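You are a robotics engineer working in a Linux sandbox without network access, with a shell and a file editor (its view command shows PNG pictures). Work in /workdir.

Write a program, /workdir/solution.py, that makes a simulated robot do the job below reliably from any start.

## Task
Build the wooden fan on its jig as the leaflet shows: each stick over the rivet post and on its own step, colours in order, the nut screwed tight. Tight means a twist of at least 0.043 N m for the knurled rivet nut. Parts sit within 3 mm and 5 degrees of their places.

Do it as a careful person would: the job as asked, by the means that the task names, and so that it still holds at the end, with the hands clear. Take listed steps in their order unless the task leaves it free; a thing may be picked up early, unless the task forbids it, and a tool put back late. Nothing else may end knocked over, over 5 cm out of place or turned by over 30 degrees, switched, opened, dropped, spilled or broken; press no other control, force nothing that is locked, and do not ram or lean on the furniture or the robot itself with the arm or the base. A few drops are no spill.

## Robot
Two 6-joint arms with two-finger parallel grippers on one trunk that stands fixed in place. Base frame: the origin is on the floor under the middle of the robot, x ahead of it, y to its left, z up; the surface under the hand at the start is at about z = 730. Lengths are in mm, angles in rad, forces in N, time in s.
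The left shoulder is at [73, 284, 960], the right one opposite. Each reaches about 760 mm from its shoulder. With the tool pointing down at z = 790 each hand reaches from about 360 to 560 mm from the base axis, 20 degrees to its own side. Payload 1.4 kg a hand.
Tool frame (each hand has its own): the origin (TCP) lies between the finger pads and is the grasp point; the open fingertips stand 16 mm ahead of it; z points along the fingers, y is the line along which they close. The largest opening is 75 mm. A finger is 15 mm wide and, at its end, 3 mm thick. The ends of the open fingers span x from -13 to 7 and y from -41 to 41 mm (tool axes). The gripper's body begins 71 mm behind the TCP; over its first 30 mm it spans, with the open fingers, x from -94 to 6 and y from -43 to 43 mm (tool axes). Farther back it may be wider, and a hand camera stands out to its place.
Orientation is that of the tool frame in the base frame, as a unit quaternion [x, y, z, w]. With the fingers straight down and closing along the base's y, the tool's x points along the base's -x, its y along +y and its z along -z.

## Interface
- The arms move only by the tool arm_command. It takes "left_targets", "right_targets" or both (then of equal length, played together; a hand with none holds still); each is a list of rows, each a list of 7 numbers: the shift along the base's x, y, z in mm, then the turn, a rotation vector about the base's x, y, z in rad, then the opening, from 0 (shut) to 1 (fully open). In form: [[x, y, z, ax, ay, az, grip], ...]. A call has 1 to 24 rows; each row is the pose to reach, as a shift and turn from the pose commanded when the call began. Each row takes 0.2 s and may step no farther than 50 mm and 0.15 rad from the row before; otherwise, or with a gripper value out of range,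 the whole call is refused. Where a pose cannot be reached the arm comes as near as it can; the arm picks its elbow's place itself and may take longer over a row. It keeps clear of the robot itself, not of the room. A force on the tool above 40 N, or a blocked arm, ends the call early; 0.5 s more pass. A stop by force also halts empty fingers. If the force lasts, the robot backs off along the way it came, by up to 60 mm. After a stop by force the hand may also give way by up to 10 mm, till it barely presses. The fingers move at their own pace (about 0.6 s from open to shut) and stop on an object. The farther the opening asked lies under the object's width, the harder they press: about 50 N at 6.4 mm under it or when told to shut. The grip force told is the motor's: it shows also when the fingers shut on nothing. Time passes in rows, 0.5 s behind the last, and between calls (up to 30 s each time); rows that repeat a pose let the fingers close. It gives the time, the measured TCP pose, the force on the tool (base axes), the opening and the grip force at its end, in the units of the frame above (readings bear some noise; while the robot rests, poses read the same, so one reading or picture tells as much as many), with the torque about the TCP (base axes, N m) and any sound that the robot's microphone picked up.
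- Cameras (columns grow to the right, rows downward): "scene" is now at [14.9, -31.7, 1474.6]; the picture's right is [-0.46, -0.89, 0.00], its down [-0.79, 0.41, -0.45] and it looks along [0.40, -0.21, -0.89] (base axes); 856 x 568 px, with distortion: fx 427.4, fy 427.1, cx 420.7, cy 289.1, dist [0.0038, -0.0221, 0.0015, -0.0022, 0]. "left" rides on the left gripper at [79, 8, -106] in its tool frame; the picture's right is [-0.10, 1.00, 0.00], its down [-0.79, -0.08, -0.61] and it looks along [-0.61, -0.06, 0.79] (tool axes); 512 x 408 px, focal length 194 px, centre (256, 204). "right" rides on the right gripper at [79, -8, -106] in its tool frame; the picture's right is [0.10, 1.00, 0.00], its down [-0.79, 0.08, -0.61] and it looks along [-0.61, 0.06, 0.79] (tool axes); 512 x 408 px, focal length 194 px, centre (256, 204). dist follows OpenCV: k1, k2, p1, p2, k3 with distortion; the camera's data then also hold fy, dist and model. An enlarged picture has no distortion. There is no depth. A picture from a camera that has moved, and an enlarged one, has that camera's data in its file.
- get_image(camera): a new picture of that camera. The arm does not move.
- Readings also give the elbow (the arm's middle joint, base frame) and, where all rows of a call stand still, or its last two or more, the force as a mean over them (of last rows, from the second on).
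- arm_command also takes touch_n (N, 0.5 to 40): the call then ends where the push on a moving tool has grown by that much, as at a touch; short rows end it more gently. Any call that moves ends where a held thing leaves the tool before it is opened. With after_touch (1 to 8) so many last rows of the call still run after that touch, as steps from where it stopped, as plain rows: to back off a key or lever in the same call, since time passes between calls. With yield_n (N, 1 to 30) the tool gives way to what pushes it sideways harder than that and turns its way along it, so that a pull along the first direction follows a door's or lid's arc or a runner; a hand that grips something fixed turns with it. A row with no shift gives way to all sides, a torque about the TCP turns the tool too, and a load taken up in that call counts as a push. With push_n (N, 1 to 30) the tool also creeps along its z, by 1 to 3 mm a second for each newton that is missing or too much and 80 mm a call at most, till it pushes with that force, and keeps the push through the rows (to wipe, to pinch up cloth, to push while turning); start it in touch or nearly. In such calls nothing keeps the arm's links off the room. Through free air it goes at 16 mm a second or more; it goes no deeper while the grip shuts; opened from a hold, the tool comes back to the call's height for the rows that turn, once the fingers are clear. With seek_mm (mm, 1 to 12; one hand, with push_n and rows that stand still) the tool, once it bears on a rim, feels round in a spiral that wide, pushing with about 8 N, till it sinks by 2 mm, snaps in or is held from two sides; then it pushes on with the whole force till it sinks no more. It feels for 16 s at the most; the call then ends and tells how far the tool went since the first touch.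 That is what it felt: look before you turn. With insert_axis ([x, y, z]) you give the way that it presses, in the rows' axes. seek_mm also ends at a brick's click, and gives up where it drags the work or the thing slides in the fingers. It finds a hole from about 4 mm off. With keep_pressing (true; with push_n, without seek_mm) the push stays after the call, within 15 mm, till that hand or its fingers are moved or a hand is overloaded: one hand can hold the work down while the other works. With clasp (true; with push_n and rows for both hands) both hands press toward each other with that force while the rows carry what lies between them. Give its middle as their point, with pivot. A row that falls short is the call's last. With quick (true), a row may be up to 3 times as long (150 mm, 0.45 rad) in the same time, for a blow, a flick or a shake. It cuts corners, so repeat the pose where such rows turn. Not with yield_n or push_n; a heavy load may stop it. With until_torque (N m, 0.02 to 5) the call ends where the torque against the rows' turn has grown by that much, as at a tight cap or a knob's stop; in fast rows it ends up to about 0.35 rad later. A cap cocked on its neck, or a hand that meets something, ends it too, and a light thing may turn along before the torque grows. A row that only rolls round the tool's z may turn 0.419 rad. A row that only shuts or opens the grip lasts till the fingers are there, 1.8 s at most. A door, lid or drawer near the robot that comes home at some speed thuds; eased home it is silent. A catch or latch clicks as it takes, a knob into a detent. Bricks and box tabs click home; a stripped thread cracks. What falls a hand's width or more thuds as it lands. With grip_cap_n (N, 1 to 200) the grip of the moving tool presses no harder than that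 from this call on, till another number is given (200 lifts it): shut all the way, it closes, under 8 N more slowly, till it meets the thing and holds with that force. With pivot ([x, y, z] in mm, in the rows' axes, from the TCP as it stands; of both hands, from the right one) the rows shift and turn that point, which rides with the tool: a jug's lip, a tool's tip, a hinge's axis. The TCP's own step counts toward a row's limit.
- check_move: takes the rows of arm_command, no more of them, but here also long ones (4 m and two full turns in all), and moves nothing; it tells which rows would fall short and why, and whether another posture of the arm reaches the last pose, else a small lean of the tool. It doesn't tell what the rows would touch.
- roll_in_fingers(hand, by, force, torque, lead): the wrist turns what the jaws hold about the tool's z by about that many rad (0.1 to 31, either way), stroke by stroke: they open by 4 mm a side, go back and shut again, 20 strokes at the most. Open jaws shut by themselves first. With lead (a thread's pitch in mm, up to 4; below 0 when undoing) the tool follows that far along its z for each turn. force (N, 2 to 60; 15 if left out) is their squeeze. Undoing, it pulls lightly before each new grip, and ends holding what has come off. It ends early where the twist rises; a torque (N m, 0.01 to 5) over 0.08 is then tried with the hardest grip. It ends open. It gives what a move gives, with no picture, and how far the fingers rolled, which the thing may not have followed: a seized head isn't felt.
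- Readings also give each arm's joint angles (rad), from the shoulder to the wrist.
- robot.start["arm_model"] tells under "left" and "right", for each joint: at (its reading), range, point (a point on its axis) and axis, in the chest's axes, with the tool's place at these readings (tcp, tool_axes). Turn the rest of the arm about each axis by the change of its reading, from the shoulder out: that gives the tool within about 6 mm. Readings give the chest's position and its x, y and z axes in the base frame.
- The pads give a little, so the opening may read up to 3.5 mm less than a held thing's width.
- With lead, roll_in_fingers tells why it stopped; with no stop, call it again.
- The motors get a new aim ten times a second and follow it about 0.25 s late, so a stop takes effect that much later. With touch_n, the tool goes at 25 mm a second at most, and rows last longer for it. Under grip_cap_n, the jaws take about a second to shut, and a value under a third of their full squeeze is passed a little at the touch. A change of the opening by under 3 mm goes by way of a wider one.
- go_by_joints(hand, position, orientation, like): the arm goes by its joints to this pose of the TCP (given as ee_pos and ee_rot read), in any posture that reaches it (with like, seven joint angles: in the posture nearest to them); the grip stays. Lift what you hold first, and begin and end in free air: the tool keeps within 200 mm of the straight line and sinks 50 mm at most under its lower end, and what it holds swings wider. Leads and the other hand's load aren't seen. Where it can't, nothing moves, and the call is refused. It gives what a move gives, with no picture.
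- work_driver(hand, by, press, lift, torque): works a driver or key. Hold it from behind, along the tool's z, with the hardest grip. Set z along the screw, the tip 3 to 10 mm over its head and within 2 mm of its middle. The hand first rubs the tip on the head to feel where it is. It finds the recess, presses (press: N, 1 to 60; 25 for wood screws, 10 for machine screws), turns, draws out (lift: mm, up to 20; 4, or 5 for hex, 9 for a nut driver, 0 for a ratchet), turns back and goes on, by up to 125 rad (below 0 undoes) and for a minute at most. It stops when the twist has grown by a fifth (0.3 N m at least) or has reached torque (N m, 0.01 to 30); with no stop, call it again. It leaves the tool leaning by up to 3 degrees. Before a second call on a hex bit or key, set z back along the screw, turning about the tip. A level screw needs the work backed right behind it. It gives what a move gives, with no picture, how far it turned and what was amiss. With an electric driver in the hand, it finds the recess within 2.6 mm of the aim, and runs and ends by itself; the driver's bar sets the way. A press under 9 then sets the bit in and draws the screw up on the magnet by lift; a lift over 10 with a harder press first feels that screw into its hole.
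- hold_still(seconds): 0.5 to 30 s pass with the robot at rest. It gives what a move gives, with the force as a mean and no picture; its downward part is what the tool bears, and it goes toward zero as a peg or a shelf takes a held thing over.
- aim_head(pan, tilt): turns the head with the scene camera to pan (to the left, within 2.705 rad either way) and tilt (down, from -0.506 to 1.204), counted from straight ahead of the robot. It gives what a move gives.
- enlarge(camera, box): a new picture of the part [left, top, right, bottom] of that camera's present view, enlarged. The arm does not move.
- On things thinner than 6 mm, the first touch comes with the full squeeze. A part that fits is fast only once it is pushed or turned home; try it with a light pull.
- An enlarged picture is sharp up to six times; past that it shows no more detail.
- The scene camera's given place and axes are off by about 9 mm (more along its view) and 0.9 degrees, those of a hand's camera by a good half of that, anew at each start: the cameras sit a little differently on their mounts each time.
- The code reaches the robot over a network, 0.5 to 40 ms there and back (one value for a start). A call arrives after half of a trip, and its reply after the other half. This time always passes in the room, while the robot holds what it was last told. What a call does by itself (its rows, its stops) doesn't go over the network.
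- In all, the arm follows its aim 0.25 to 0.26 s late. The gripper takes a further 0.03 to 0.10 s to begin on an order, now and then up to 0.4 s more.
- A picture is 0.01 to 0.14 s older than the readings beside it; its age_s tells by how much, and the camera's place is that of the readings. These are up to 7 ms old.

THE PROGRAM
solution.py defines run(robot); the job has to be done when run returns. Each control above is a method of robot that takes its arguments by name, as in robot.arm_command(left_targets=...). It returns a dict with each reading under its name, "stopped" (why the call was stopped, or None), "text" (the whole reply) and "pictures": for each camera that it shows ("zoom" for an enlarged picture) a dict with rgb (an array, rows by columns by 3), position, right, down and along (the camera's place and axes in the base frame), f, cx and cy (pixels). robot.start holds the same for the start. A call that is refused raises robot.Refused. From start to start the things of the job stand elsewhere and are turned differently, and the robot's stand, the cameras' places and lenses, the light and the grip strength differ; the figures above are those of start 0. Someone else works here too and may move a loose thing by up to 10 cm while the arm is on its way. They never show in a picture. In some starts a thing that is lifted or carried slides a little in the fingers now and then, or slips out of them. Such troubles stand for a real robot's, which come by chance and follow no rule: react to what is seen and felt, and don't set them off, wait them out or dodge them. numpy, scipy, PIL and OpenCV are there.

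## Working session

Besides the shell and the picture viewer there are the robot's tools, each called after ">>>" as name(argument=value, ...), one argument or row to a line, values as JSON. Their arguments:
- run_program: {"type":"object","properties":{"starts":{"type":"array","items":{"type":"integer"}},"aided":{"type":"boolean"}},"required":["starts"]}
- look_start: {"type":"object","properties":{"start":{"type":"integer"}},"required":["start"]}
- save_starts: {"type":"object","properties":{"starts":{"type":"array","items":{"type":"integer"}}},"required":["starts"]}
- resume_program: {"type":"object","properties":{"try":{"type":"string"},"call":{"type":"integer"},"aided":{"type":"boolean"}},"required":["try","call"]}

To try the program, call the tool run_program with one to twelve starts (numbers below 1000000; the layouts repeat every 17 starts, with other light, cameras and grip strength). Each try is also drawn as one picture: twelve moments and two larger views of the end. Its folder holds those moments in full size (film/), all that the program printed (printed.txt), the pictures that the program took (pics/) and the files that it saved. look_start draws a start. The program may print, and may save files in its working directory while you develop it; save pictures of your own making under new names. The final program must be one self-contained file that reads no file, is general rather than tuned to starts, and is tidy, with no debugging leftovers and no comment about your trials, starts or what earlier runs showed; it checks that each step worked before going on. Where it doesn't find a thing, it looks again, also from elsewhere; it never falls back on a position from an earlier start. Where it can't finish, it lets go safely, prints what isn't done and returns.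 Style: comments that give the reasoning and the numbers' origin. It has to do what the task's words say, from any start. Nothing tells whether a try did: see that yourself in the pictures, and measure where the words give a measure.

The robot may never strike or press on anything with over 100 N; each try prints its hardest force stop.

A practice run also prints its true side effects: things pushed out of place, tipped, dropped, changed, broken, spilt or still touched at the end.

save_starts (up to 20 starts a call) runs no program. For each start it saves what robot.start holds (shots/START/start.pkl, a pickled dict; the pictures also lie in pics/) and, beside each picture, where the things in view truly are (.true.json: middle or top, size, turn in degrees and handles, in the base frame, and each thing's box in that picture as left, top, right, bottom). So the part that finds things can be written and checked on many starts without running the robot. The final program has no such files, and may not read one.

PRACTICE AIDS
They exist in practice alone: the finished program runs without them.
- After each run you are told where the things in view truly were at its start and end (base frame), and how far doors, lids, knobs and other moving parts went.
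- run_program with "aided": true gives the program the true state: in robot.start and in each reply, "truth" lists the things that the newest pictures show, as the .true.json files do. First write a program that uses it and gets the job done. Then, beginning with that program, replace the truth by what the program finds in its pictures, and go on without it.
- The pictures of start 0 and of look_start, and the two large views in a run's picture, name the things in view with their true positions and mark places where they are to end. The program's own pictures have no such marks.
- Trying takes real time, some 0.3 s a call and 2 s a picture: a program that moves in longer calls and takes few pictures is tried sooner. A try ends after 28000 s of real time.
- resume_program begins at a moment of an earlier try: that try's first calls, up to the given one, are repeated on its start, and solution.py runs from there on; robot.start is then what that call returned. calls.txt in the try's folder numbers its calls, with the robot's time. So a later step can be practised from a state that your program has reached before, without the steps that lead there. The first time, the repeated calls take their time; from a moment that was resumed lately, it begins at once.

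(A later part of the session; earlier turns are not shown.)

```bash
cd /workdir; ls; ls src dev my | head -150; wc -l src/*
```

```text
__pycache__
dev
my
pics
runs
shots
solution.py
src
start0
dev:
base0.py
build.sh
cal.py
drop.py
e1.py
e2.py
e3.py
e4.py
ed.py
f1.py
f2.py
fing.py
g1.py
g2.py
g3.py
g4.py
g5.py
g6.py
g7.py
geo.py
lg.sh
mont.py
n1.py
n2.py
plot.py
reach.py
seed.py
v.py
wrap.py
x0.py
x1.py
x2.py
x3.py
x4.py
x5.py
x6.py
x7.py

my:
Tp.pkl
Tr.pkl
Ts.pkl
Ts2.pkl
a.png
armerr.pkl
b.png
c1.py
c2.py
c3.py
ck.py
colours.pkl
dry.py
e1.py
e10.py
e11.py
e2.py
e8.py
e9.py
g1.py
k1.py
k2.py
k3.py
k4.py
layouts.pkl
m.png
m0.png
m1.png
m2.png
m3.png
ma.png
n1.py
nut1.py
o1.py
o2.py
o3.py
o4.py
p1.py
p1.txt
p1_a.txt
p1_b.txt
p1_new.txt
p1_old.txt
p2.py
postfits.pkl
q.py
rows.pkl
s1.py
s10.py
s2.py
s3.py
s4.py
s8.py
s9.py
src_ctx3
src_ctx5
src_ctx7a
src_ctx8a
survey0.pkl
survey10.pkl
survey13.pkl
survey2.pkl
survey3.pkl
survey6.pkl
survey7.pkl
survey9.pkl
t1.py
t2.py
t3.py
t4.py
z.py

src:
00_head.py
10_shapes.py
20_vision.py
30_arm.py
35_kinds.py
40_world.py
45_search.py
50_plan.py
55_eyes.py
60_hands.py
70_job.py
   69 src/00_head.py
  134 src/10_shapes.py
  163 src/20_vision.py
  223 src/30_arm.py
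   77 src/35_kinds.py
  115 src/40_world.py
  101 src/45_search.py
  141 src/50_plan.py
  238 src/55_eyes.py
  263 src/60_hands.py
  266 src/70_job.py
 1790 total
```

```bash
cd /workdir; cat src/00_head.py src/10_shapes.py src/20_vision.py
```

```text
"""Builds the wooden fan on its jig: post, washer, twelve sticks, washer, nut."""
import cv2
import numpy as np
from scipy.linalg import block_diag
from scipy.spatial.transform import Rotation

# ------------------------------------------------------------------------------------------
# Poses: 4 x 4 matrices, in mm and rad. A "step" is a shift followed by a rotation vector.
# ------------------------------------------------------------------------------------------

X, Y, Z = np.eye(3)
DEGREE = np.pi / 180


def turn(vector):
    return cv2.Rodrigues(np.asarray(vector, float))[0]


def pose(place=(0, 0, 0), rotation=np.eye(3)):
    matrix = np.eye(4)
    matrix[:3, :3], matrix[:3, 3] = rotation, place
    return matrix


def level(place=(0, 0, 0), yaw=0.0):
    return pose(place, turn(yaw * Z))


def raised(start, height):
    return pose(height * Z) @ start


def inverse(matrix):
    return pose(-matrix[:3, 3] @ matrix[:3, :3], matrix[:3, :3].T)


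def apply(matrix, points):
    return np.asarray(points, float) @ matrix[:3, :3].T + matrix[:3, 3]


def yaw_of(matrix):
    return np.arctan2(matrix[1, 0], matrix[0, 0])


def stepped(start, step):
    return pose(start[:3, 3] + step[:3], turn(step[3:]) @ start[:3, :3])


def step_between(start, end):
    rotation = Rotation.from_matrix(end[:3, :3] @ start[:3, :3].T)
    return np.r_[end[:3, 3] - start[:3, 3], rotation.as_rotvec()]


def length(vectors):
    return np.linalg.norm(vectors, axis=-1)


def unit(vectors):
    return vectors / np.maximum(length(vectors), 1e-9)[..., None]


def doubt(across, upward, tilt, yaw):
    """Covariance of a step, from standard deviations in mm and degrees."""
    return np.diag(np.r_[across, across, upward, np.array([tilt, tilt, yaw]) * DEGREE] ** 2)


class Trouble(Exception):
    """A step did not work out; the text says what was seen or felt."""


# ------------------------------------------------------------------------------------------
# Shapes. The sizes were measured in enlarged pictures of the hand cameras.
# ------------------------------------------------------------------------------------------

def ring(radius, z, x=0.0, y=0.0, corners=24):
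    angles = np.arange(corners) * 2 * np.pi / corners
    return np.c_[x + radius * np.cos(angles), y + radius * np.sin(angles), np.full(corners, z)]


def rectangle(x0, x1, half_width, z):
    return np.array([[x0, -half_width, z], [x1, -half_width, z],
                     [x1, half_width, z], [x0, half_width, z]], float)


def slab(top, thickness):
    return np.vstack([top, top - thickness * Z])


def spun(profile, x=0.0, y=0.0, corners=24):
    """The corners of a round body, from (radius, z) pairs."""
    return np.vstack([ring(radius, z, x, y, corners) for radius, z in profile])


def along(outline, spacing):
    """Evenly spaced rows of (point, direction) along a closed outline."""
    sides = np.roll(outline, -1, axis=0) - outline
    lengths = length(sides)
    ends = np.cumsum(lengths)
    count = max(4, int(ends[-1] / spacing))
    at = (np.arange(count) + 0.5) * ends[-1] / count
    side = np.searchsorted(ends, at)
    share = 1 - (ends[side] - at) / lengths[side]
    return np.c_[outline[side] + share[:, None] * sides[side], unit(sides[side])]


def contour(corners, eye):
    """The corners of a convex body that form its outline as seen from the eye."""
    rays = corners - eye
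    ahead = unit(rays.mean(axis=0))
    across = np.linalg.svd(ahead[None])[2][1:]
    flat = rays @ across.T / (rays @ ahead)[:, None]
    return corners[cv2.convexHull(flat.astype(np.float32), returnPoints=False)[:, 0]]


class Shape:
    """What a thing looks like: sharp edges, and convex bodies whose outline depends on the view.

    bulk lists the convex bodies that hide what lies behind the thing, and marks the outlines
    that show from one side only, each with the direction that it faces.
    """

    def __init__(self, lines=(), bodies=(), bulk=(), marks=(), spacing=1.0):
        self.lines, self.bodies, self.marks, self.spacing = list(lines), list(bodies), marks, spacing
        self.bulk = list(bulk) or self.bodies

    def edges(self, eye):
        outlines = [contour(body, eye) for body in self.bodies]
        outlines += [mark for mark, facing in self.marks if unit(eye - mark[0]) @ facing > 0.3]
        return np.vstack(self.lines + [along(outline, self.spacing) for outline in outlines])


# The jig: origin in the middle of the socket, on the plate's top; x along the fan's middle.
TABLE = 730.0
PLATE = TABLE + 12
STEP_ANGLES = (5.5 - np.arange(12)) * 12.5 * DEGREE
STEP_HEIGHTS = np.r_[3.9, 7.5 + 2.2 * np.arange(11)]
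PLATE_TOP = rectangle(-27.15, 182.7, 165, 0)
PLATE_MIDDLE = PLATE_TOP.mean(axis=0)
SOCKET_DEPTH = 8.0
RAILS, STICK_LEVEL = 747.8, 750.0  # the underside and the top of a stick on its rack
STEPS = [slab(rectangle(127, 147, 15, height + 9), height + 9) for height in STEP_HEIGHTS]  # with their pins
RACK = slab(rectangle(-20, 181, 77, -10), 10)  # the piece of a rack's board under and beside a stick


def jig_shape():
    lines = [along(PLATE_TOP, 5), along(rectangle(-8.23, 8.23, 8.23, 0), 1.5)]
    for angle, height in zip(STEP_ANGLES, STEP_HEIGHTS):
        lines.append(along(apply(level(yaw=angle), rectangle(129, 146.8, 9.57, height)), 4.6))
    return Shape(lines, bulk=[slab(PLATE_TOP, PLATE - TABLE)])


# A stick: origin in the middle of its hole, on its top face; x toward the tip.
STICK_SIDE = np.array([(-9, 2.9), (-5.9, 7), (0, 8), (8.5, 6.95), (35, 5.55), (155, 11.1),
                       (164.7, 8.4), (169.6, 2.9)])
DIAMOND_PITCH = 12.6
DIAMONDS = 76.1 + DIAMOND_PITCH * np.arange(7)
HOLE = 3.25


def stick_shape(thickness):
    side = np.c_[STICK_SIDE, np.zeros(len(STICK_SIDE))]
    outline = np.vstack([side * [1, -1, 1], side[::-1]])
    lines = [along(outline, 2), along(ring(HOLE, 0), 0.8)]
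    for x, half_width in zip(DIAMONDS, np.linspace(2.9, 5.9, 7)):
        lines.append(along(np.array([[x - 4.7, 0, 0], [x, -half_width, 0],
                                     [x + 4.7, 0, 0], [x, half_width, 0]]), 2.5))
    return Shape(lines, bulk=[slab(outline, thickness)])


# The post: origin under its square foot. The washer: in the middle of its top face.
# The nut: in the middle of the rim between its fluted side and its dome.
POST_HEIGHT, FOOT_HEIGHT, WASHER_HEIGHT, NUT_HEIGHT = 51.6, 7.6, 3.8, 10.0
FOOT_TOP = rectangle(-7.62, 7.62, 7.62, FOOT_HEIGHT)
SHAFT = spun([(2.77, FOOT_HEIGHT), (2.77, POST_HEIGHT - 2.8), (1.5, POST_HEIGHT)])
POST = Shape(bodies=[slab(FOOT_TOP, FOOT_HEIGHT), SHAFT], spacing=0.8)
SUNK_POST = Shape([along(FOOT_TOP, 0.8)], [SHAFT], spacing=0.8)
WASHER = Shape([along(ring(3.4, 0), 0.8)], [spun([(8.12, -0.4), (8.12, -3.0)])], spacing=0.8)
NUT = Shape([along(ring(9.23, 0), 0.5)], [spun([(0, 4), (9.23, 0), (9.23, -NUT_HEIGHT)])],
            marks=[(ring(3.3, -NUT_HEIGHT), -Z)], spacing=0.8)

# The gripper, in tool axes. A finger's flat end lies 16 mm ahead of the TCP; from there its
# back slopes away and it grows thicker.
TIP, TIP_BACK, TIP_FRONT = 16.0, -5.8, 6.3
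PALM = np.array([[x, y, z] for x in (-94, 7) for y in (-62, 62) for z in (-62, -100)], float)


def fingers(width, z, inner, outer):
    """Both fingers from their ends back to z, where they span inner to outer beyond the opening."""
    return [np.array([[x, side * (width / 2 + y), at]
                      for at, faces in ((TIP, (0, 2.8)), (z, (inner, outer)))
                      for x in (TIP_FRONT, TIP_BACK - 0.9 * (TIP - at)) for y in faces])
            for side in (-1, 1)]


def gripper_bulk(width):
    return fingers(width, -14, 0.6, 8.3) + fingers(width, -62, 3, 27) + [PALM]


def end_of(bodies, z, eye):
    """The outline of bodies beyond this z, as seen from the eye."""
    edges = Shape(bodies=bodies, spacing=0.6).edges(eye)
    return Shape([edges[edges[:, 2] > z]])


# ------------------------------------------------------------------------------------------
# Seeing: a shape's edges are drawn into a picture and moved until they lie on real edges.
# ------------------------------------------------------------------------------------------

class Picture:
    def __init__(self, data):
        self.rgb = data["rgb"].astype(np.float32)
        self.focal = data["f"]
        self.centre = np.array([data["cx"], data["cy"]]) - 0.5  # given from the pixel's corner
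        # The root evens out the grain between dark and bright parts.
        self.tone = cv2.GaussianBlur(np.sqrt(self.rgb), (0, 0), 0.8)


def sample(image, pixels):
    flat = pixels.reshape(len(pixels), -1, 2).astype(np.float32)
    values = cv2.remap(image, flat, None, cv2.INTER_LINEAR, borderMode=cv2.BORDER_REPLICATE)
    return values.reshape(pixels.shape[:-1] + image.shape[2:])


class View:
    """A picture, the camera's pose, and the parts of it that no known body hides."""

    def __init__(self, picture, camera, bodies=(), margin=1.5):
        self.picture, self.camera, self.eye = picture, camera, camera[:3, 3]
        self.free = np.zeros(picture.rgb.shape[:2], np.uint8)
        self.free[3:-3, 3:-3] = 1
        for body in bodies:
            outline = cv2.convexHull(np.clip(self.project(body), -9000, 9000).astype(np.int32))
            rim = 2 * margin * self.scale(body).min() + 2
            cv2.fillConvexPoly(self.free, outline, 0)
            cv2.polylines(self.free, [outline], True, 0, int(min(rim, 100)))

    def scale(self, points):
        """Pixels for a millimetre at these points."""
        return self.picture.focal / np.maximum((points - self.eye) @ self.camera[:3, 2], 10)

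    def project(self, points):
        across = (points - self.eye) @ self.camera[:3, :2]
        return across * self.scale(points)[..., None] + self.picture.centre

    def cell(self, pixels):
        """The row and column of each pixel; what lies outside falls on the hidden border."""
        rows, columns = self.free.shape
        return (np.clip(pixels[..., 1] + 0.5, 0, rows - 1).astype(int),
                np.clip(pixels[..., 0] + 0.5, 0, columns - 1).astype(int))

    def sees(self, points):
        return self.free[self.cell(self.project(points))] > 0

    def colour(self, points):
        return sample(self.picture.rgb, self.project(points))

    def on_plane(self, pixels, z):
        """Where the rays through these pixels meet a level plane."""
        across = (np.asarray(pixels) - self.picture.centre) / self.picture.focal
        rays = across @ self.camera[:3, :2].T + self.camera[:3, 2]
        return self.eye + rays * ((z - self.eye[2]) / np.minimum(rays[..., 2:], -1e-3))

    def draw(self, shape, place):
        """A shape's edge points, their pixels, and the edges' normals in the picture."""
        edges = shape.edges(apply(inverse(place), self.eye))
        points = apply(place, edges[:, :3])
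        pixels = self.project(points)
        ahead = unit(self.project(points + 0.1 * edges[:, 3:] @ place[:3, :3].T) - pixels)
        return points, pixels, ahead[:, ::-1] * [1, -1]


def match_edges(view, shape, place, reach):
    """Looks across each drawn edge, up to reach mm, for the strongest near change of colour.

    Gives for each visible edge point: how far off the change lies (mm), whether it is a clear
    one, the size of a pixel there (mm), and how a step of the shape moves the edge toward it.
    """
    points, pixels, normals = view.draw(shape, place)
    seen = view.free[view.cell(pixels)] > 0
    if not seen.any():
        return np.zeros((0, 9))
    points, pixels, normals = points[seen], pixels[seen], normals[seen]
    scale = view.scale(points)
    stride = np.maximum(reach * scale, 3.0) / 10
    offsets = stride[:, None] * np.arange(-11, 12)
    across = pixels[:, None] + offsets[..., None] * normals[:, None]
    half = np.maximum(stride, 1.0)[:, None, None] * normals[:, None]
    sideways = half[..., ::-1] * [1, -1]
    change = length(sum(sample(view.picture.tone, across + k * sideways + half)
                        - sample(view.picture.tone, across + k * sideways - half)
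                        for k in (-1, 0, 1))) / 3
    before, middle, after = change[:, :-2], change[:, 1:-1], change[:, 2:]
    peaks = np.minimum(middle, 2.5) * (middle >= before) * (middle >= after)
    peaks *= view.free[view.cell(across[:, 1:-1])]
    best = np.argmax(peaks * np.exp(-0.5 * (np.arange(-10, 11) / 8) ** 2), axis=1)
    row = np.arange(len(best))
    before, middle, after = before[row, best], middle[row, best], after[row, best]
    fine = np.clip(0.5 * (before - after) / np.minimum(before - 2 * middle + after, -1e-6), -1, 1)
    off = (best - 10 + fine) * stride / scale
    slant = ((pixels - view.picture.centre) * normals).sum(axis=1) / view.picture.focal
    push = np.c_[normals, -slant] @ view.camera[:3, :3].T
    return np.c_[off, peaks[row, best] > 0.3, 1 / scale, push, np.cross(points - place[:3, 3], push)]


class Fit:
    """The step that lays a shape on its edges, weighed against the doubt in its pose.

    quality is the share of its visible edge points that then lie on a real edge, evidence is
    how many more do than don't, and doubt is what doubt remains.
    """

    def __init__(self, views, shape, place, prior, reach, step=np.zeros(6)):
        stiffness = np.linalg.inv(prior)
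        for span in [*np.geomspace(reach, 0.5, 5), 0.5]:
            rows = np.vstack([match_edges(view, shape, stepped(place, step), span) for view in views])
            off, clear, pixel, moves = rows[:, 0], rows[:, 1], rows[:, 2], rows[:, 3:]
            noise = np.maximum(0.15 + 0.4 * pixel, span / 4)
            # Neighbouring points share their errors, so all together count as 60 at most.
            trust = clear * min(1.0, 60 / max(len(rows), 1)) / noise ** 2
            for _ in range(4):
                weighed = moves.T * (trust / (1 + (off / noise) ** 2))
                certainty = weighed @ moves + stiffness
                change = np.linalg.solve(certainty, weighed @ off - stiffness @ step)
                step, off = step + change, off - moves @ change
        self.step, self.pose, self.doubt = step, stepped(place, step), np.linalg.inv(certainty)
        self.shape, self.count = shape, len(rows)
        self.quality = np.sum(clear * (np.abs(off) < 0.2 + 0.7 * pixel)) / max(len(rows), 20)
        self.evidence = (2 * self.quality - 1) * self.count


def scan(view, shape, place, radius, yaws, keep):
    """Slides and turns a shape over its plane; gives the steps to where it lies best on edges."""
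    grid = max(0.7, radius / 18)
    line = np.arange(-radius, radius + grid / 2, grid)
    shifts = np.array([[x, y, 0] for x in line for y in line], np.float32)
    drawn = [view.draw(shape, stepped(place, np.r_[0, 0, 0, 0, 0, yaw])) for yaw in yaws]
    reached = np.vstack([points for points, _, _ in drawn]) + radius * rectangle(-1, 1, 1, 0)[:, None]
    window = tuple(slice(max(at.min() - 20, 0), at.max() + 20) for at in view.cell(view.project(reached)))
    blur = max(1.0, 0.5 * grid * view.scale(place[:3, 3]))
    soft = cv2.GaussianBlur(view.picture.tone[window], (0, 0), blur)
    down, right = (np.float32(blur) * slope for slope in np.gradient(soft, axis=(0, 1)))
    tensor = np.zeros(view.picture.tone.shape, np.float32)
    tensor[window] = np.dstack([(a * b).sum(axis=2) * view.free[window]
                                for a, b in ((right, right), (right, down), (down, down))])
    steps, scores = [], []
    for yaw, (points, _, normals) in zip(yaws, drawn):
        some = slice(None, None, len(points) // 150 + 1)
        (u, v), points = normals[some].T, points[some]
        found = tensor[view.cell(view.project(points + shifts[:, None]))]
        crosswise = np.abs((found * np.c_[u * u, 2 * u * v, v * v]).sum(axis=2))
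        lengthwise = np.abs(found[..., 0] + found[..., 2] - crosswise)
        # Change along an edge speaks against it; the cap keeps one glaring edge from winning.
        scores.append(np.clip(np.sqrt(crosswise) - np.sqrt(lengthwise), -0.2, 0.6).mean(axis=1))
        steps.append(np.c_[shifts, np.zeros((len(shifts), 2)), np.full(len(shifts), yaw)])
    steps, scores, best = np.vstack(steps), np.concatenate(scores), []
    for _ in range(keep):
        best.append(steps[np.argmax(scores)])
        scores[length(steps[:, :2] - best[-1][:2]) < 3 * grid] = -1
    return best, grid


def best_fit(views, shape, place, prior, radius, yaws=(0.0,), keep=3, lift=0.0):
    """The best of the fits that start from the likeliest places within radius, at this lift."""
    steps, grid = scan(views[0], shape, raised(place, lift), radius, yaws, keep)
    fits = [Fit(views, shape, place, prior, max(1.5, 2 * grid), step + lift * np.eye(6)[2]) for step in steps]
    return max(fits, key=lambda fit: fit.quality)
```

```bash
cd /workdir; cat src/30_arm.py src/35_kinds.py src/40_world.py
```

```text
# ------------------------------------------------------------------------------------------
# An arm. Its links are those of robot.start["arm_model"].
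# ------------------------------------------------------------------------------------------

SHOULDER_OUT, UPPER_ARM, FOREARM, WRIST_LINK = 20.0, 264.0, 252.2, 74.0
DOWN = pose(rotation=np.diag([-1.0, 1.0, -1.0]))
WRIST = np.array([-44.0, 0.0, -166.35])  # where the last two axes cross, in tool axes
# Swing, shoulder, elbow (0 is straight), wrist pitch, wrist roll, spin: offset and axis of each.
CHAIN = [(0 * Z, Z), (SHOULDER_OUT * X, Y), (UPPER_ARM * Z, Y), (FOREARM * Z, Y),
         (-WRIST_LINK * Z, X), (0 * Z, Z)]
LOWEST = np.array([-2.5, -1.5, 0.12, -4.4, -1.5, -2.04])
HIGHEST = np.array([2.5, 2.0, 2.8, -1.38, 1.5, 2.04])
FRICTION = np.array([5.0, 22.0, 10.0, 9.5, 11.0, 9.0]) * 1e-3  # how far a moving joint trails
OPENING = 75.0


def hand(place, yaw=0.0, pitch=0.0, roll=0.0):
    """A tool pose, fingers down. Yaw is where the camera faces; pitch leans the fingers that way."""
    return pose(place, turn(yaw * Z) @ turn(-pitch * Y) @ turn(roll * X)) @ DOWN


class Arm:
    """Moves by true poses: the joints' offsets and what they leave over are learnt from pictures."""

    def __init__(self, robot, side):
        self.robot, self.side = robot, side
        self.sign = 1 if side == "left" else -1
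        self.base = np.array([60.0, 300.0 * self.sign, 960.0])
        # Errors: those of the joints, a lasting step of the wrist, and one that holds for this posture.
        self.offsets, self.shift, self.leftover = np.zeros((3, 6))
        self.landings = np.zeros((0, 2, 6))  # of each: the joints, and how far they trailed
        self.led = np.zeros(6)  # by how much the command led the joints in the last of them
        self.opening, self.held, self.other, self.calibrated = OPENING, None, None, False
        self.rest = hand(self.base + [200, 0, 30])
        self.room = 0.0  # how far outward of the shoulder the room is known to be free
        self.shunned = []  # the tool poses that have led to a setback
        self.read(robot.start)
        self.sent, self.seen_at = self.forward(self.joints), self.joints
        data = robot.start["pictures"][side]
        axes = Rotation.from_matrix(np.array([data["right"], data["down"], data["along"]]).T)
        self.mount = inverse(self.sent) @ pose(data["position"], axes.as_matrix())
        self.lens = Picture(data)

    def links(self, joints):
        frames = [pose(self.base)]
        for (offset, axis), angle in zip(CHAIN, joints):
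            frames.append(frames[-1] @ pose(offset, turn(angle * axis)))
        return frames[1:]

    def forward(self, joints):
        return self.links(joints)[-1] @ DOWN @ pose(-WRIST)

    def solve(self, tools):
        """The joint angles for a tool pose, or for many; the elbow comes out straight if too far."""
        x, y, z = np.moveaxis(tools[..., :3, :3] @ WRIST + tools[..., :3, 3] - self.base, -1, 0)
        swing = np.arctan2(y, x)
        east, north, upward = np.moveaxis((tools @ DOWN)[..., :3, :3], (-2, -1), (0, 1))
        outward = np.cos(swing) * east + np.sin(swing) * north
        sideways = np.cos(swing) * north - np.sin(swing) * east
        tilt = np.arctan2(outward[2], upward[2])
        out = np.hypot(x, y) - SHOULDER_OUT + WRIST_LINK * np.sin(tilt)
        up = z + WRIST_LINK * np.cos(tilt)
        cosine = (out ** 2 + up ** 2 - UPPER_ARM ** 2 - FOREARM ** 2) / (2 * UPPER_ARM * FOREARM)
        elbow = np.arccos(np.clip(cosine, -1, 1))
        shoulder = np.arctan2(out, up) - np.arctan2(FOREARM * np.sin(elbow),
                                                    UPPER_ARM + FOREARM * np.cos(elbow))
        return np.stack([swing, shoulder, elbow, tilt - shoulder - elbow,
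                         -np.arcsin(np.clip(sideways[2], -1, 1)),
                         np.arctan2(sideways[0], sideways[1])], axis=-1)

    def joints_for(self, tool):
        """What the joints read when the tool truly has this pose."""
        wrist = stepped(tool @ pose(WRIST), -self.shift - self.leftover)
        return self.solve(wrist @ pose(-WRIST)) - self.offsets

    @property
    def place(self):
        """The true pose of the tool."""
        wrist = self.forward(self.joints + self.offsets) @ pose(WRIST)
        return stepped(wrist, self.shift + self.leftover) @ pose(-WRIST)

    def leverage(self, point, joints=None):
        """The step that a point riding on the tool takes for a change of the three errors."""
        frames = self.links(self.joints + self.offsets if joints is None else joints)
        hinges = [(frame[:3, :3] @ axis, frame[:3, 3]) for frame, (_, axis) in zip(frames, CHAIN)]
        hinges += [(axis, frames[-1][:3, 3]) for axis in (X, Y, Z)]
        turns = np.array([np.r_[np.cross(axis, point - at), axis] for axis, at in hinges]).T
        return np.c_[turns[:, :6], np.tile(np.c_[np.eye(6, 3), turns[:, 6:]], 2)]

    def read(self, reply):
        position, orientation, angles, self.width, torque = (
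            reply[f"{self.side}_{name}"] for name in ("ee_pos", "ee_rot", "joint angles", "grip_width", "torque"))
        self.reading = {"position": position, "orientation": orientation, "like": angles}
        self.joints = self.solve(pose(position, Rotation.from_quat(orientation).as_matrix()))
        self.twist = torque[2]

    def regain(self):
        """Rows count from the commanded pose, which no reading shows; this sets it anew."""
        here = self.forward(self.joints)
        self.read(self.robot.go_by_joints(hand=self.side, **self.reading))
        self.sent = here

    def play(self, path, **options):
        """Runs through a list of joint angles, with more rows between those that lie far apart."""
        poses, last = [], self.solve(self.sent)
        for joints in np.clip(path, LOWEST, HIGHEST):
            gap = step_between(self.forward(last), self.forward(joints))
            rows = int(max(length(gap[:3]) / 40, length(gap[3:]) / 0.125)) + 1
            poses += [self.forward(last + (joints - last) * k / rows) for k in range(1, rows + 1)]
            last = joints
        for first in range(0, len(poses), 24):
            part = poses[first:first + 24]
            rows = [[*step_between(self.sent, row).tolist(), self.opening / OPENING] for row in part]
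            reply = self.robot.arm_command(**{self.side + "_targets": rows}, **options)
            self.read(reply)
            self.sent = part[-1]
            if reply["stopped"] or "out of reach" in reply["text"]:
                self.sent = self.forward(self.joints)
                if "left the tool" not in reply["text"]:
                    self.shunned.append(self.forward(last + self.offsets))
                raise Trouble(f"the {self.side} arm fell short: {reply['stopped'] or 'out of reach'}")

    def lead(self, joints):
        """How far the command has to lead moving joints. It varies with the arm and with its reach."""
        postures, trails = self.landings.transpose(1, 0, 2)
        weights = np.exp(-(length((postures - joints)[:, 1:4]) / 0.5) ** 2)
        return (2 * FRICTION + weights @ trails) / (2 + weights.sum())

    def line(self, start, end, stride):
        step = step_between(start, end)
        rows = int(length(step[:3]) / stride) + 1
        return np.array([self.joints_for(stepped(start, step * k / rows)) for k in range(rows + 1)])

    def move(self, tool, stride=15.0):
        """Goes straight to a pose near by, to within a few millimetres."""
        path = self.line(self.place, tool, stride)
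        self.play(path[1:] + np.clip((path[-1] - path[0]) / FRICTION, -1, 1) * self.lead(path[-1]))

    def travel(self, tool, height):
        """Goes up to a height, across, and down to a pose."""
        start = self.place
        over = [raised(end, max(0.0, height - end[2, 3])) for end in (start, tool)]
        first, last = map(self.joints_for, over)
        gap = step_between(*over)
        rows = int(max(length(gap[:3]) / 35, np.abs(last - first).max() / 0.11,
                       length(gap[3:]) / 0.11)) + 1
        path = list(self.line(start, over[0], 20)[1:])
        for share in np.arange(1, rows + 1) / rows:
            between = self.forward(first + share * (last - first))
            between[2, 3] = (1 - share) * self.forward(first)[2, 3] + share * self.forward(last)[2, 3]
            path.append(self.solve(between))
        path += list(self.line(over[1], tool, 20)[1:])
        self.play(path + [path[-1] + np.sign(last - first) * self.lead(path[-1])])

    def settle(self, tool, rise=20.0):
        """Comes down on a pose to within a millimetre.

        Friction and play leave a joint anywhere within a band. So each joint is first drawn
        back, and then all move steadily one way, led by just what they trail.
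        """
        path = self.line(raised(tool, rise), tool, 2.5)
        if np.any(path < LOWEST) or np.any(path > HIGHEST):
            raise Trouble(f"the {self.side} arm does not reach there")
        ways = np.where(path[-1] < path[0], -1, 1)
        ways[[0, 4, 5]] = 1  # these hardly turn on the way down
        lead, back = ways * self.lead(path[-1]), path[0] - ways * (2 * FRICTION + 0.007)
        lift = self.line(self.place, raised(self.place, max(0.0, rise + tool[2, 3] - self.place[2, 3])), 15)
        self.play([*lift[1:], back, back, *(path + lead), path[-1] + lead])
        trails = ways * (path[-1] + lead - self.joints)
        if np.abs(trails - FRICTION).max() < 0.016:  # more than that is not friction: the hand touches
            self.landings = np.vstack([self.landings, [[self.joints, trails]]])
        if 2 < self.place[2, 3] - tool[2, 3] < 9:
            self.make_up(tool)
        self.led = self.solve(self.sent) - path[-1]

    def make_up(self, tool):
        """Adds to the command what the joints still lack, up to some 9 mm or 10 N."""
        lacking = np.clip(self.joints_for(tool) - self.joints, -0.02, 0.02)
        self.play(self.solve(self.sent) + np.outer([0.5, 1, 1], lacking))

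    def sink(self, tool, stride=2.5):
        """Goes on down from where settle has left the joints."""
        path = self.line(self.place, tool, stride)
        self.play(np.vstack([path[1:], path[-1]]) + self.led)

    def swing(self, axis, grip, start, end):
        """Turns the hand about an upright axis, each joint led by its friction; gives the pose aimed at."""
        tools = [axis @ level(yaw=yaw) @ grip for yaw in np.linspace(start, end, int(abs(end - start) / 0.11) + 2)]
        path = np.array([self.joints_for(tool) for tool in tools])
        path += np.clip(np.gradient(path, axis=0) / 0.002, -1, 1) * self.lead(path[len(path) // 2])
        self.play([*path[1:], path[-1], path[-1]])
        return tools[-1]

    def set_fingers(self, opening, squeeze=200):
        self.opening = float(opening)
        self.play([self.solve(self.sent)] * 2, grip_cap_n=squeeze)

    def photograph(self, points, margin=6.0):
        """An enlarged picture that holds these points with a margin in mm, as far as it can."""
        whole = View(self.lens, self.place @ self.mount)
        pixels, rim = whole.project(points), margin * whole.scale(points)[:, None]
        size = np.array(whole.free.shape[::-1])
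        low = np.clip((pixels - rim).min(axis=0), 0, size)
        high = np.clip((pixels + rim).max(axis=0), 0, size)
        half = size / 2 * max(((high - low) / size).max(), 1 / 6)  # sharp up to six times
        middle = np.clip((low + high) / 2, half, size - half)
        box = [int(round(edge)) for edge in (*(middle - half), *(middle + half))]
        return Picture(self.robot.enlarge(camera=self.side, box=box)["pictures"]["zoom"])

    def panorama(self):
        """The camera's view down to the palm, pieced together from four times enlarged tiles."""
        whole = self.robot.get_image(camera=self.side)["pictures"][self.side]["rgb"]
        high, wide = whole.shape[0] // 4, whole.shape[1] // 4
        tiles, rows = [], [[], [], []]
        for row, column in np.ndindex(3, 4):
            left, top = column * wide, row * high
            box = [left, top, left + wide, top + high]
            tiles.append(self.robot.enlarge(camera=self.side, box=box)["pictures"]["zoom"])
            # Each picture sets its own exposure.
            gain = whole[top:top + high, left:left + wide].mean() / tiles[-1]["rgb"].mean()
            rows[row].append(gain * tiles[-1]["rgb"])
        return Picture({**tiles[0], "rgb": np.vstack([np.hstack(row) for row in rows])})


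# ------------------------------------------------------------------------------------------
# The kinds of parts, and how each is held.
# ------------------------------------------------------------------------------------------

# Ways to take a part: an extra cost, then the hand's yaw, pitch and roll in degrees. Leaning the
# hand buys reach. Turned round on a stick, it sees the hole only between its fingers.
ROUND_WAYS = [(0, yaw, pitch, 0) for yaw in range(0, 360, 15) for pitch in range(-32, 33, 8)]
LYING_WAYS = [(0, yaw, pitch, 0) for yaw in (0, 180) for pitch in range(-32, 25, 8)]
STICK_WAYS = [(yaw / 25, yaw, pitch, roll) for yaw in (0, 180) for pitch in range(-8, 25, 8)
              for roll in range(-15, 16, 5)]


class Kind:
    """A kind of part; lengths are in its own axes.

    bottom: the z of its underside. at, middle: the x and z where the pads bear. width: how wide
    it is there. ends: how low the fingertips go. folds: in how many turns about z it fits its place.
    """

    def __init__(self, shape, bottom, width=0.0, at=0.0, middle=0.0, ends=0.0, folds=1, ways=ROUND_WAYS):
        self.shape, self.bottom, self.width, self.folds = shape, bottom, width, folds
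        self.at, self.middle, self.ends = at, middle, ends
        self.corners, self.patch = np.vstack(shape.bulk), ring(5.7, 0)  # patch: points that show its colour
        extra, _, pitches, self.rolls = np.array(ways).T
        self.costs = extra + (pitches / 11) ** 2 + (self.rolls / 7) ** 2
        self.grips = np.array([self.grip(*angles) for angles in np.array(ways)[:, 1:] * DEGREE])

    def grip(self, yaw, pitch, roll):
        """The tool's pose in the part's axes."""
        end_width, slope = TIP_FRONT - TIP_BACK, np.tan(max(pitch, 1e-3))
        # A leaning finger meets the part only near the front corner of its end.
        depth = self.middle - self.ends
        behind = (min(depth / slope, end_width) - depth * slope) / 2
        corner = [-behind, 0, self.ends + end_width * np.sin(max(-pitch, 0))]
        return (level(self.at * X, yaw) @ pose(self.middle * Z, turn(roll * X)) @ pose(-self.middle * Z)
                @ hand(corner, 0, pitch) @ pose([-TIP_FRONT, 0, -TIP]))


class Toppled(Kind):
    """A part that has fallen over by an angle and lies along x, its origin on the floor under its middle.

    The hand can't lean far enough to stand it up fully, so it is set down with some lean left
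    (degrees), from which it rights itself. at is the z of the upright part where the pads bear.
    other is a turn (degrees) in which it may also lie, with much the same outline.
    """

    def __init__(self, upright, angle, lean, at, ends, other):
        fall = pose(rotation=turn(angle * DEGREE * Y))
        middle = np.mean([body.mean(axis=0) for body in upright.shape.bodies], axis=0)
        fall[:3, 3] = -apply(fall, middle)[0], 0, -apply(fall, upright.corners)[:, 2].min()
        shape = Shape(bodies=[apply(fall, body) for body in upright.shape.bodies], spacing=0.8,
                      marks=[(apply(fall, mark), fall[:3, :3] @ facing) for mark, facing in upright.shape.marks])
        x, _, z = apply(fall, at * Z)
        super().__init__(shape, 0.0, upright.width, x, z, ends, ways=LYING_WAYS)
        self.patch = np.vstack([(body + body.mean(axis=0)) / 2 for body in shape.bodies])
        back = pose(rotation=turn((lean - angle) * DEGREE * Y))
        corners = apply(back, self.corners)
        self.upright, self.stood = upright, pose(-corners[np.argmin(corners[:, 2])] * (X + Z)) @ back
        self.likewise = [pose(), pose(rotation=turn(other * DEGREE))]


def stick_kind(thickness):
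    # Held at its narrow waist, the fingers stay clear of the rack's rail and near the hole.
    return Kind(stick_shape(thickness), -thickness, 11.0, 35.0, -thickness / 2, -thickness - 2.5, ways=STICK_WAYS)


JIG_KIND = Kind(jig_shape(), TABLE - PLATE)
STICK_KIND, GUARD_KIND = stick_kind(2.2), stick_kind(3.6)
POST_KIND = Kind(POST, 0.0, 5.8, 0.0, POST_HEIGHT - 12, POST_HEIGHT - 20, folds=4)
WASHER_KIND = Kind(WASHER, -WASHER_HEIGHT, 16.0, 0.0, -1.9, -WASHER_HEIGHT - 1, folds=24)
NUT_KIND = Kind(NUT, -NUT_HEIGHT, 18.5, 0.0, -3.0, 2.5 - NUT_HEIGHT, folds=24)
# By its centre of mass the post rights itself from 29 degrees, the nut from 58.
# The post's foot may lie on the edge of a board.
TOPPLED = {"post": Toppled(POST_KIND, 96.7, 12, 38.0, -2.5, 12 * Y),
           "nut": Toppled(NUT_KIND, 90, 35, -4.0, 3.0, 180 * Z)}

# ------------------------------------------------------------------------------------------
# What is known of the arms' errors and of the things' poses: one Kalman filter over them all.
# ------------------------------------------------------------------------------------------

OFFSET_DOUBT = np.diag((np.array([0.8, 0.8, 1.2, 3.5, 2.5, 3.5]) * DEGREE) ** 2)
SHIFT_DOUBT = doubt(2.5, 2.5, 0.5, 0.5)
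LEFTOVER_DOUBT = doubt(2.0, 2.0, 0.6, 0.6)  # sag, which changes with the posture
PLAY_DOUBT = doubt(0.4, 0.4, 0.15, 0.15)  # play, which changes with any move


class Thing:
    """pose is in the axes of what carries the thing (an arm or the jig), else in the base frame."""

    def __init__(self, name, kind, strayed=False):
        self.name, self.kind, self.strayed = name, kind, strayed  # strayed: it may lie just as it fell
        self.pose, self.carrier, self.came_from, self.times_laid = None, None, None, 0

    @property
    def shape(self):
        return self.kind.shape

    @property
    def opening(self):
        """How wide the fingers come down on it; what has fallen often lies close to something else."""
        return self.kind.width + (8 if self.strayed else 19)

    @property
    def lies_flat(self):
        """Whether the fingers may find no room under a thin part, as they do on a rack."""
        on_rack = not self.strayed and abs(self.pose[2, 3] + self.kind.bottom - RAILS) < 3
        return self.kind.ends < self.kind.bottom and not on_rack

    @property
    def place(self):
        return self.carrier.place @ self.pose if self.carrier else self.pose

    @property
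    def bulk(self):
        return [apply(self.place, body) for body in self.shape.bulk]


def first_doubt(arm):
    """Whatever its joints' offsets, an arm reads nearly the true place straight ahead of its shoulder."""
    ahead, mix = hand([350, arm.base[1], 800]), np.eye(18)
    mix[6:9, :6] = -arm.leverage(ahead[:3, 3], arm.solve(ahead))[:3, :6]
    return mix @ block_diag(OFFSET_DOUBT, SHIFT_DOUBT, LEFTOVER_DOUBT) @ mix.T


class World:
    def __init__(self, arms):
        self.arms, self.things = arms, []
        self.doubt = block_diag(*map(first_doubt, arms))

    def slot(self, owner):
        """Where an arm's errors, or a thing's pose, stand in the state."""
        if owner in self.arms:
            return 18 * self.arms.index(owner) + np.arange(18)
        return 18 * len(self.arms) + 6 * self.things.index(owner) + np.arange(6)

    def put(self, thing, place, spread):
        """Sets a thing's pose anew, forgetting what was known of it."""
        if thing not in self.things:
            self.things.append(thing)
            self.doubt = np.pad(self.doubt, (0, 6))
        thing.pose, thing.carrier, slot = place, None, self.slot(thing)
        self.doubt[slot], self.doubt[:, slot] = 0, 0
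        self.doubt[np.ix_(slot, slot)] = spread

    def forget(self, thing):
        slot = self.slot(thing)
        self.doubt = np.delete(np.delete(self.doubt, slot, axis=0), slot, axis=1)
        self.things.remove(thing)

    def loosen(self, thing, spread):
        self.doubt[np.ix_(self.slot(thing), self.slot(thing))] += spread

    def fade(self, arm):
        """The leftover holds for one posture: the farther the arm has gone, the less of it stays."""
        moved = length(arm.joints - arm.seen_at)
        keep, slot = np.exp(-moved), self.slot(arm)[12:]
        self.doubt[slot] *= keep
        self.doubt[:, slot] *= keep
        self.doubt[np.ix_(slot, slot)] += (1 - keep ** 2) * LEFTOVER_DOUBT + (moved > 0.002) * PLAY_DOUBT
        arm.leftover, arm.seen_at = keep * arm.leftover, arm.joints

    def effect(self, arm, thing):
        """How errors of the state displace a thing as this arm's camera sees it."""
        effect = np.zeros((6, len(self.doubt)))
        effect[:, self.slot(thing)] = np.eye(6)
        effect[:, self.slot(arm)] = -arm.leverage(thing.pose[:3, 3])
        return effect

    def expect(self, arm, thing):
        self.fade(arm)
        effect = self.effect(arm, thing)
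        return effect @ self.doubt @ effect.T

    def learn(self, arm, thing, fit):
        prior = self.expect(arm, thing)
        gain = self.doubt @ self.effect(arm, thing).T @ np.linalg.inv(prior)
        seen = inverse(arm.place) @ fit.pose
        change = gain @ fit.step
        self.doubt -= gain @ (prior - fit.doubt) @ gain.T
        self.doubt = (self.doubt + self.doubt.T) / 2
        for each in self.arms:
            errors = np.r_[each.offsets, each.shift, each.leftover] + change[self.slot(each)]
            each.offsets, each.shift, each.leftover = errors.reshape(3, 6)
        for each in self.things:
            if not each.carrier:
                each.pose = stepped(each.pose, change[self.slot(each)])
        # The update is linear; the leftover takes up the rest, so that the hand lies
        # toward the thing exactly as it was seen.
        arm.leftover += step_between(arm.place @ pose(WRIST), thing.pose @ inverse(seen) @ pose(WRIST))
```

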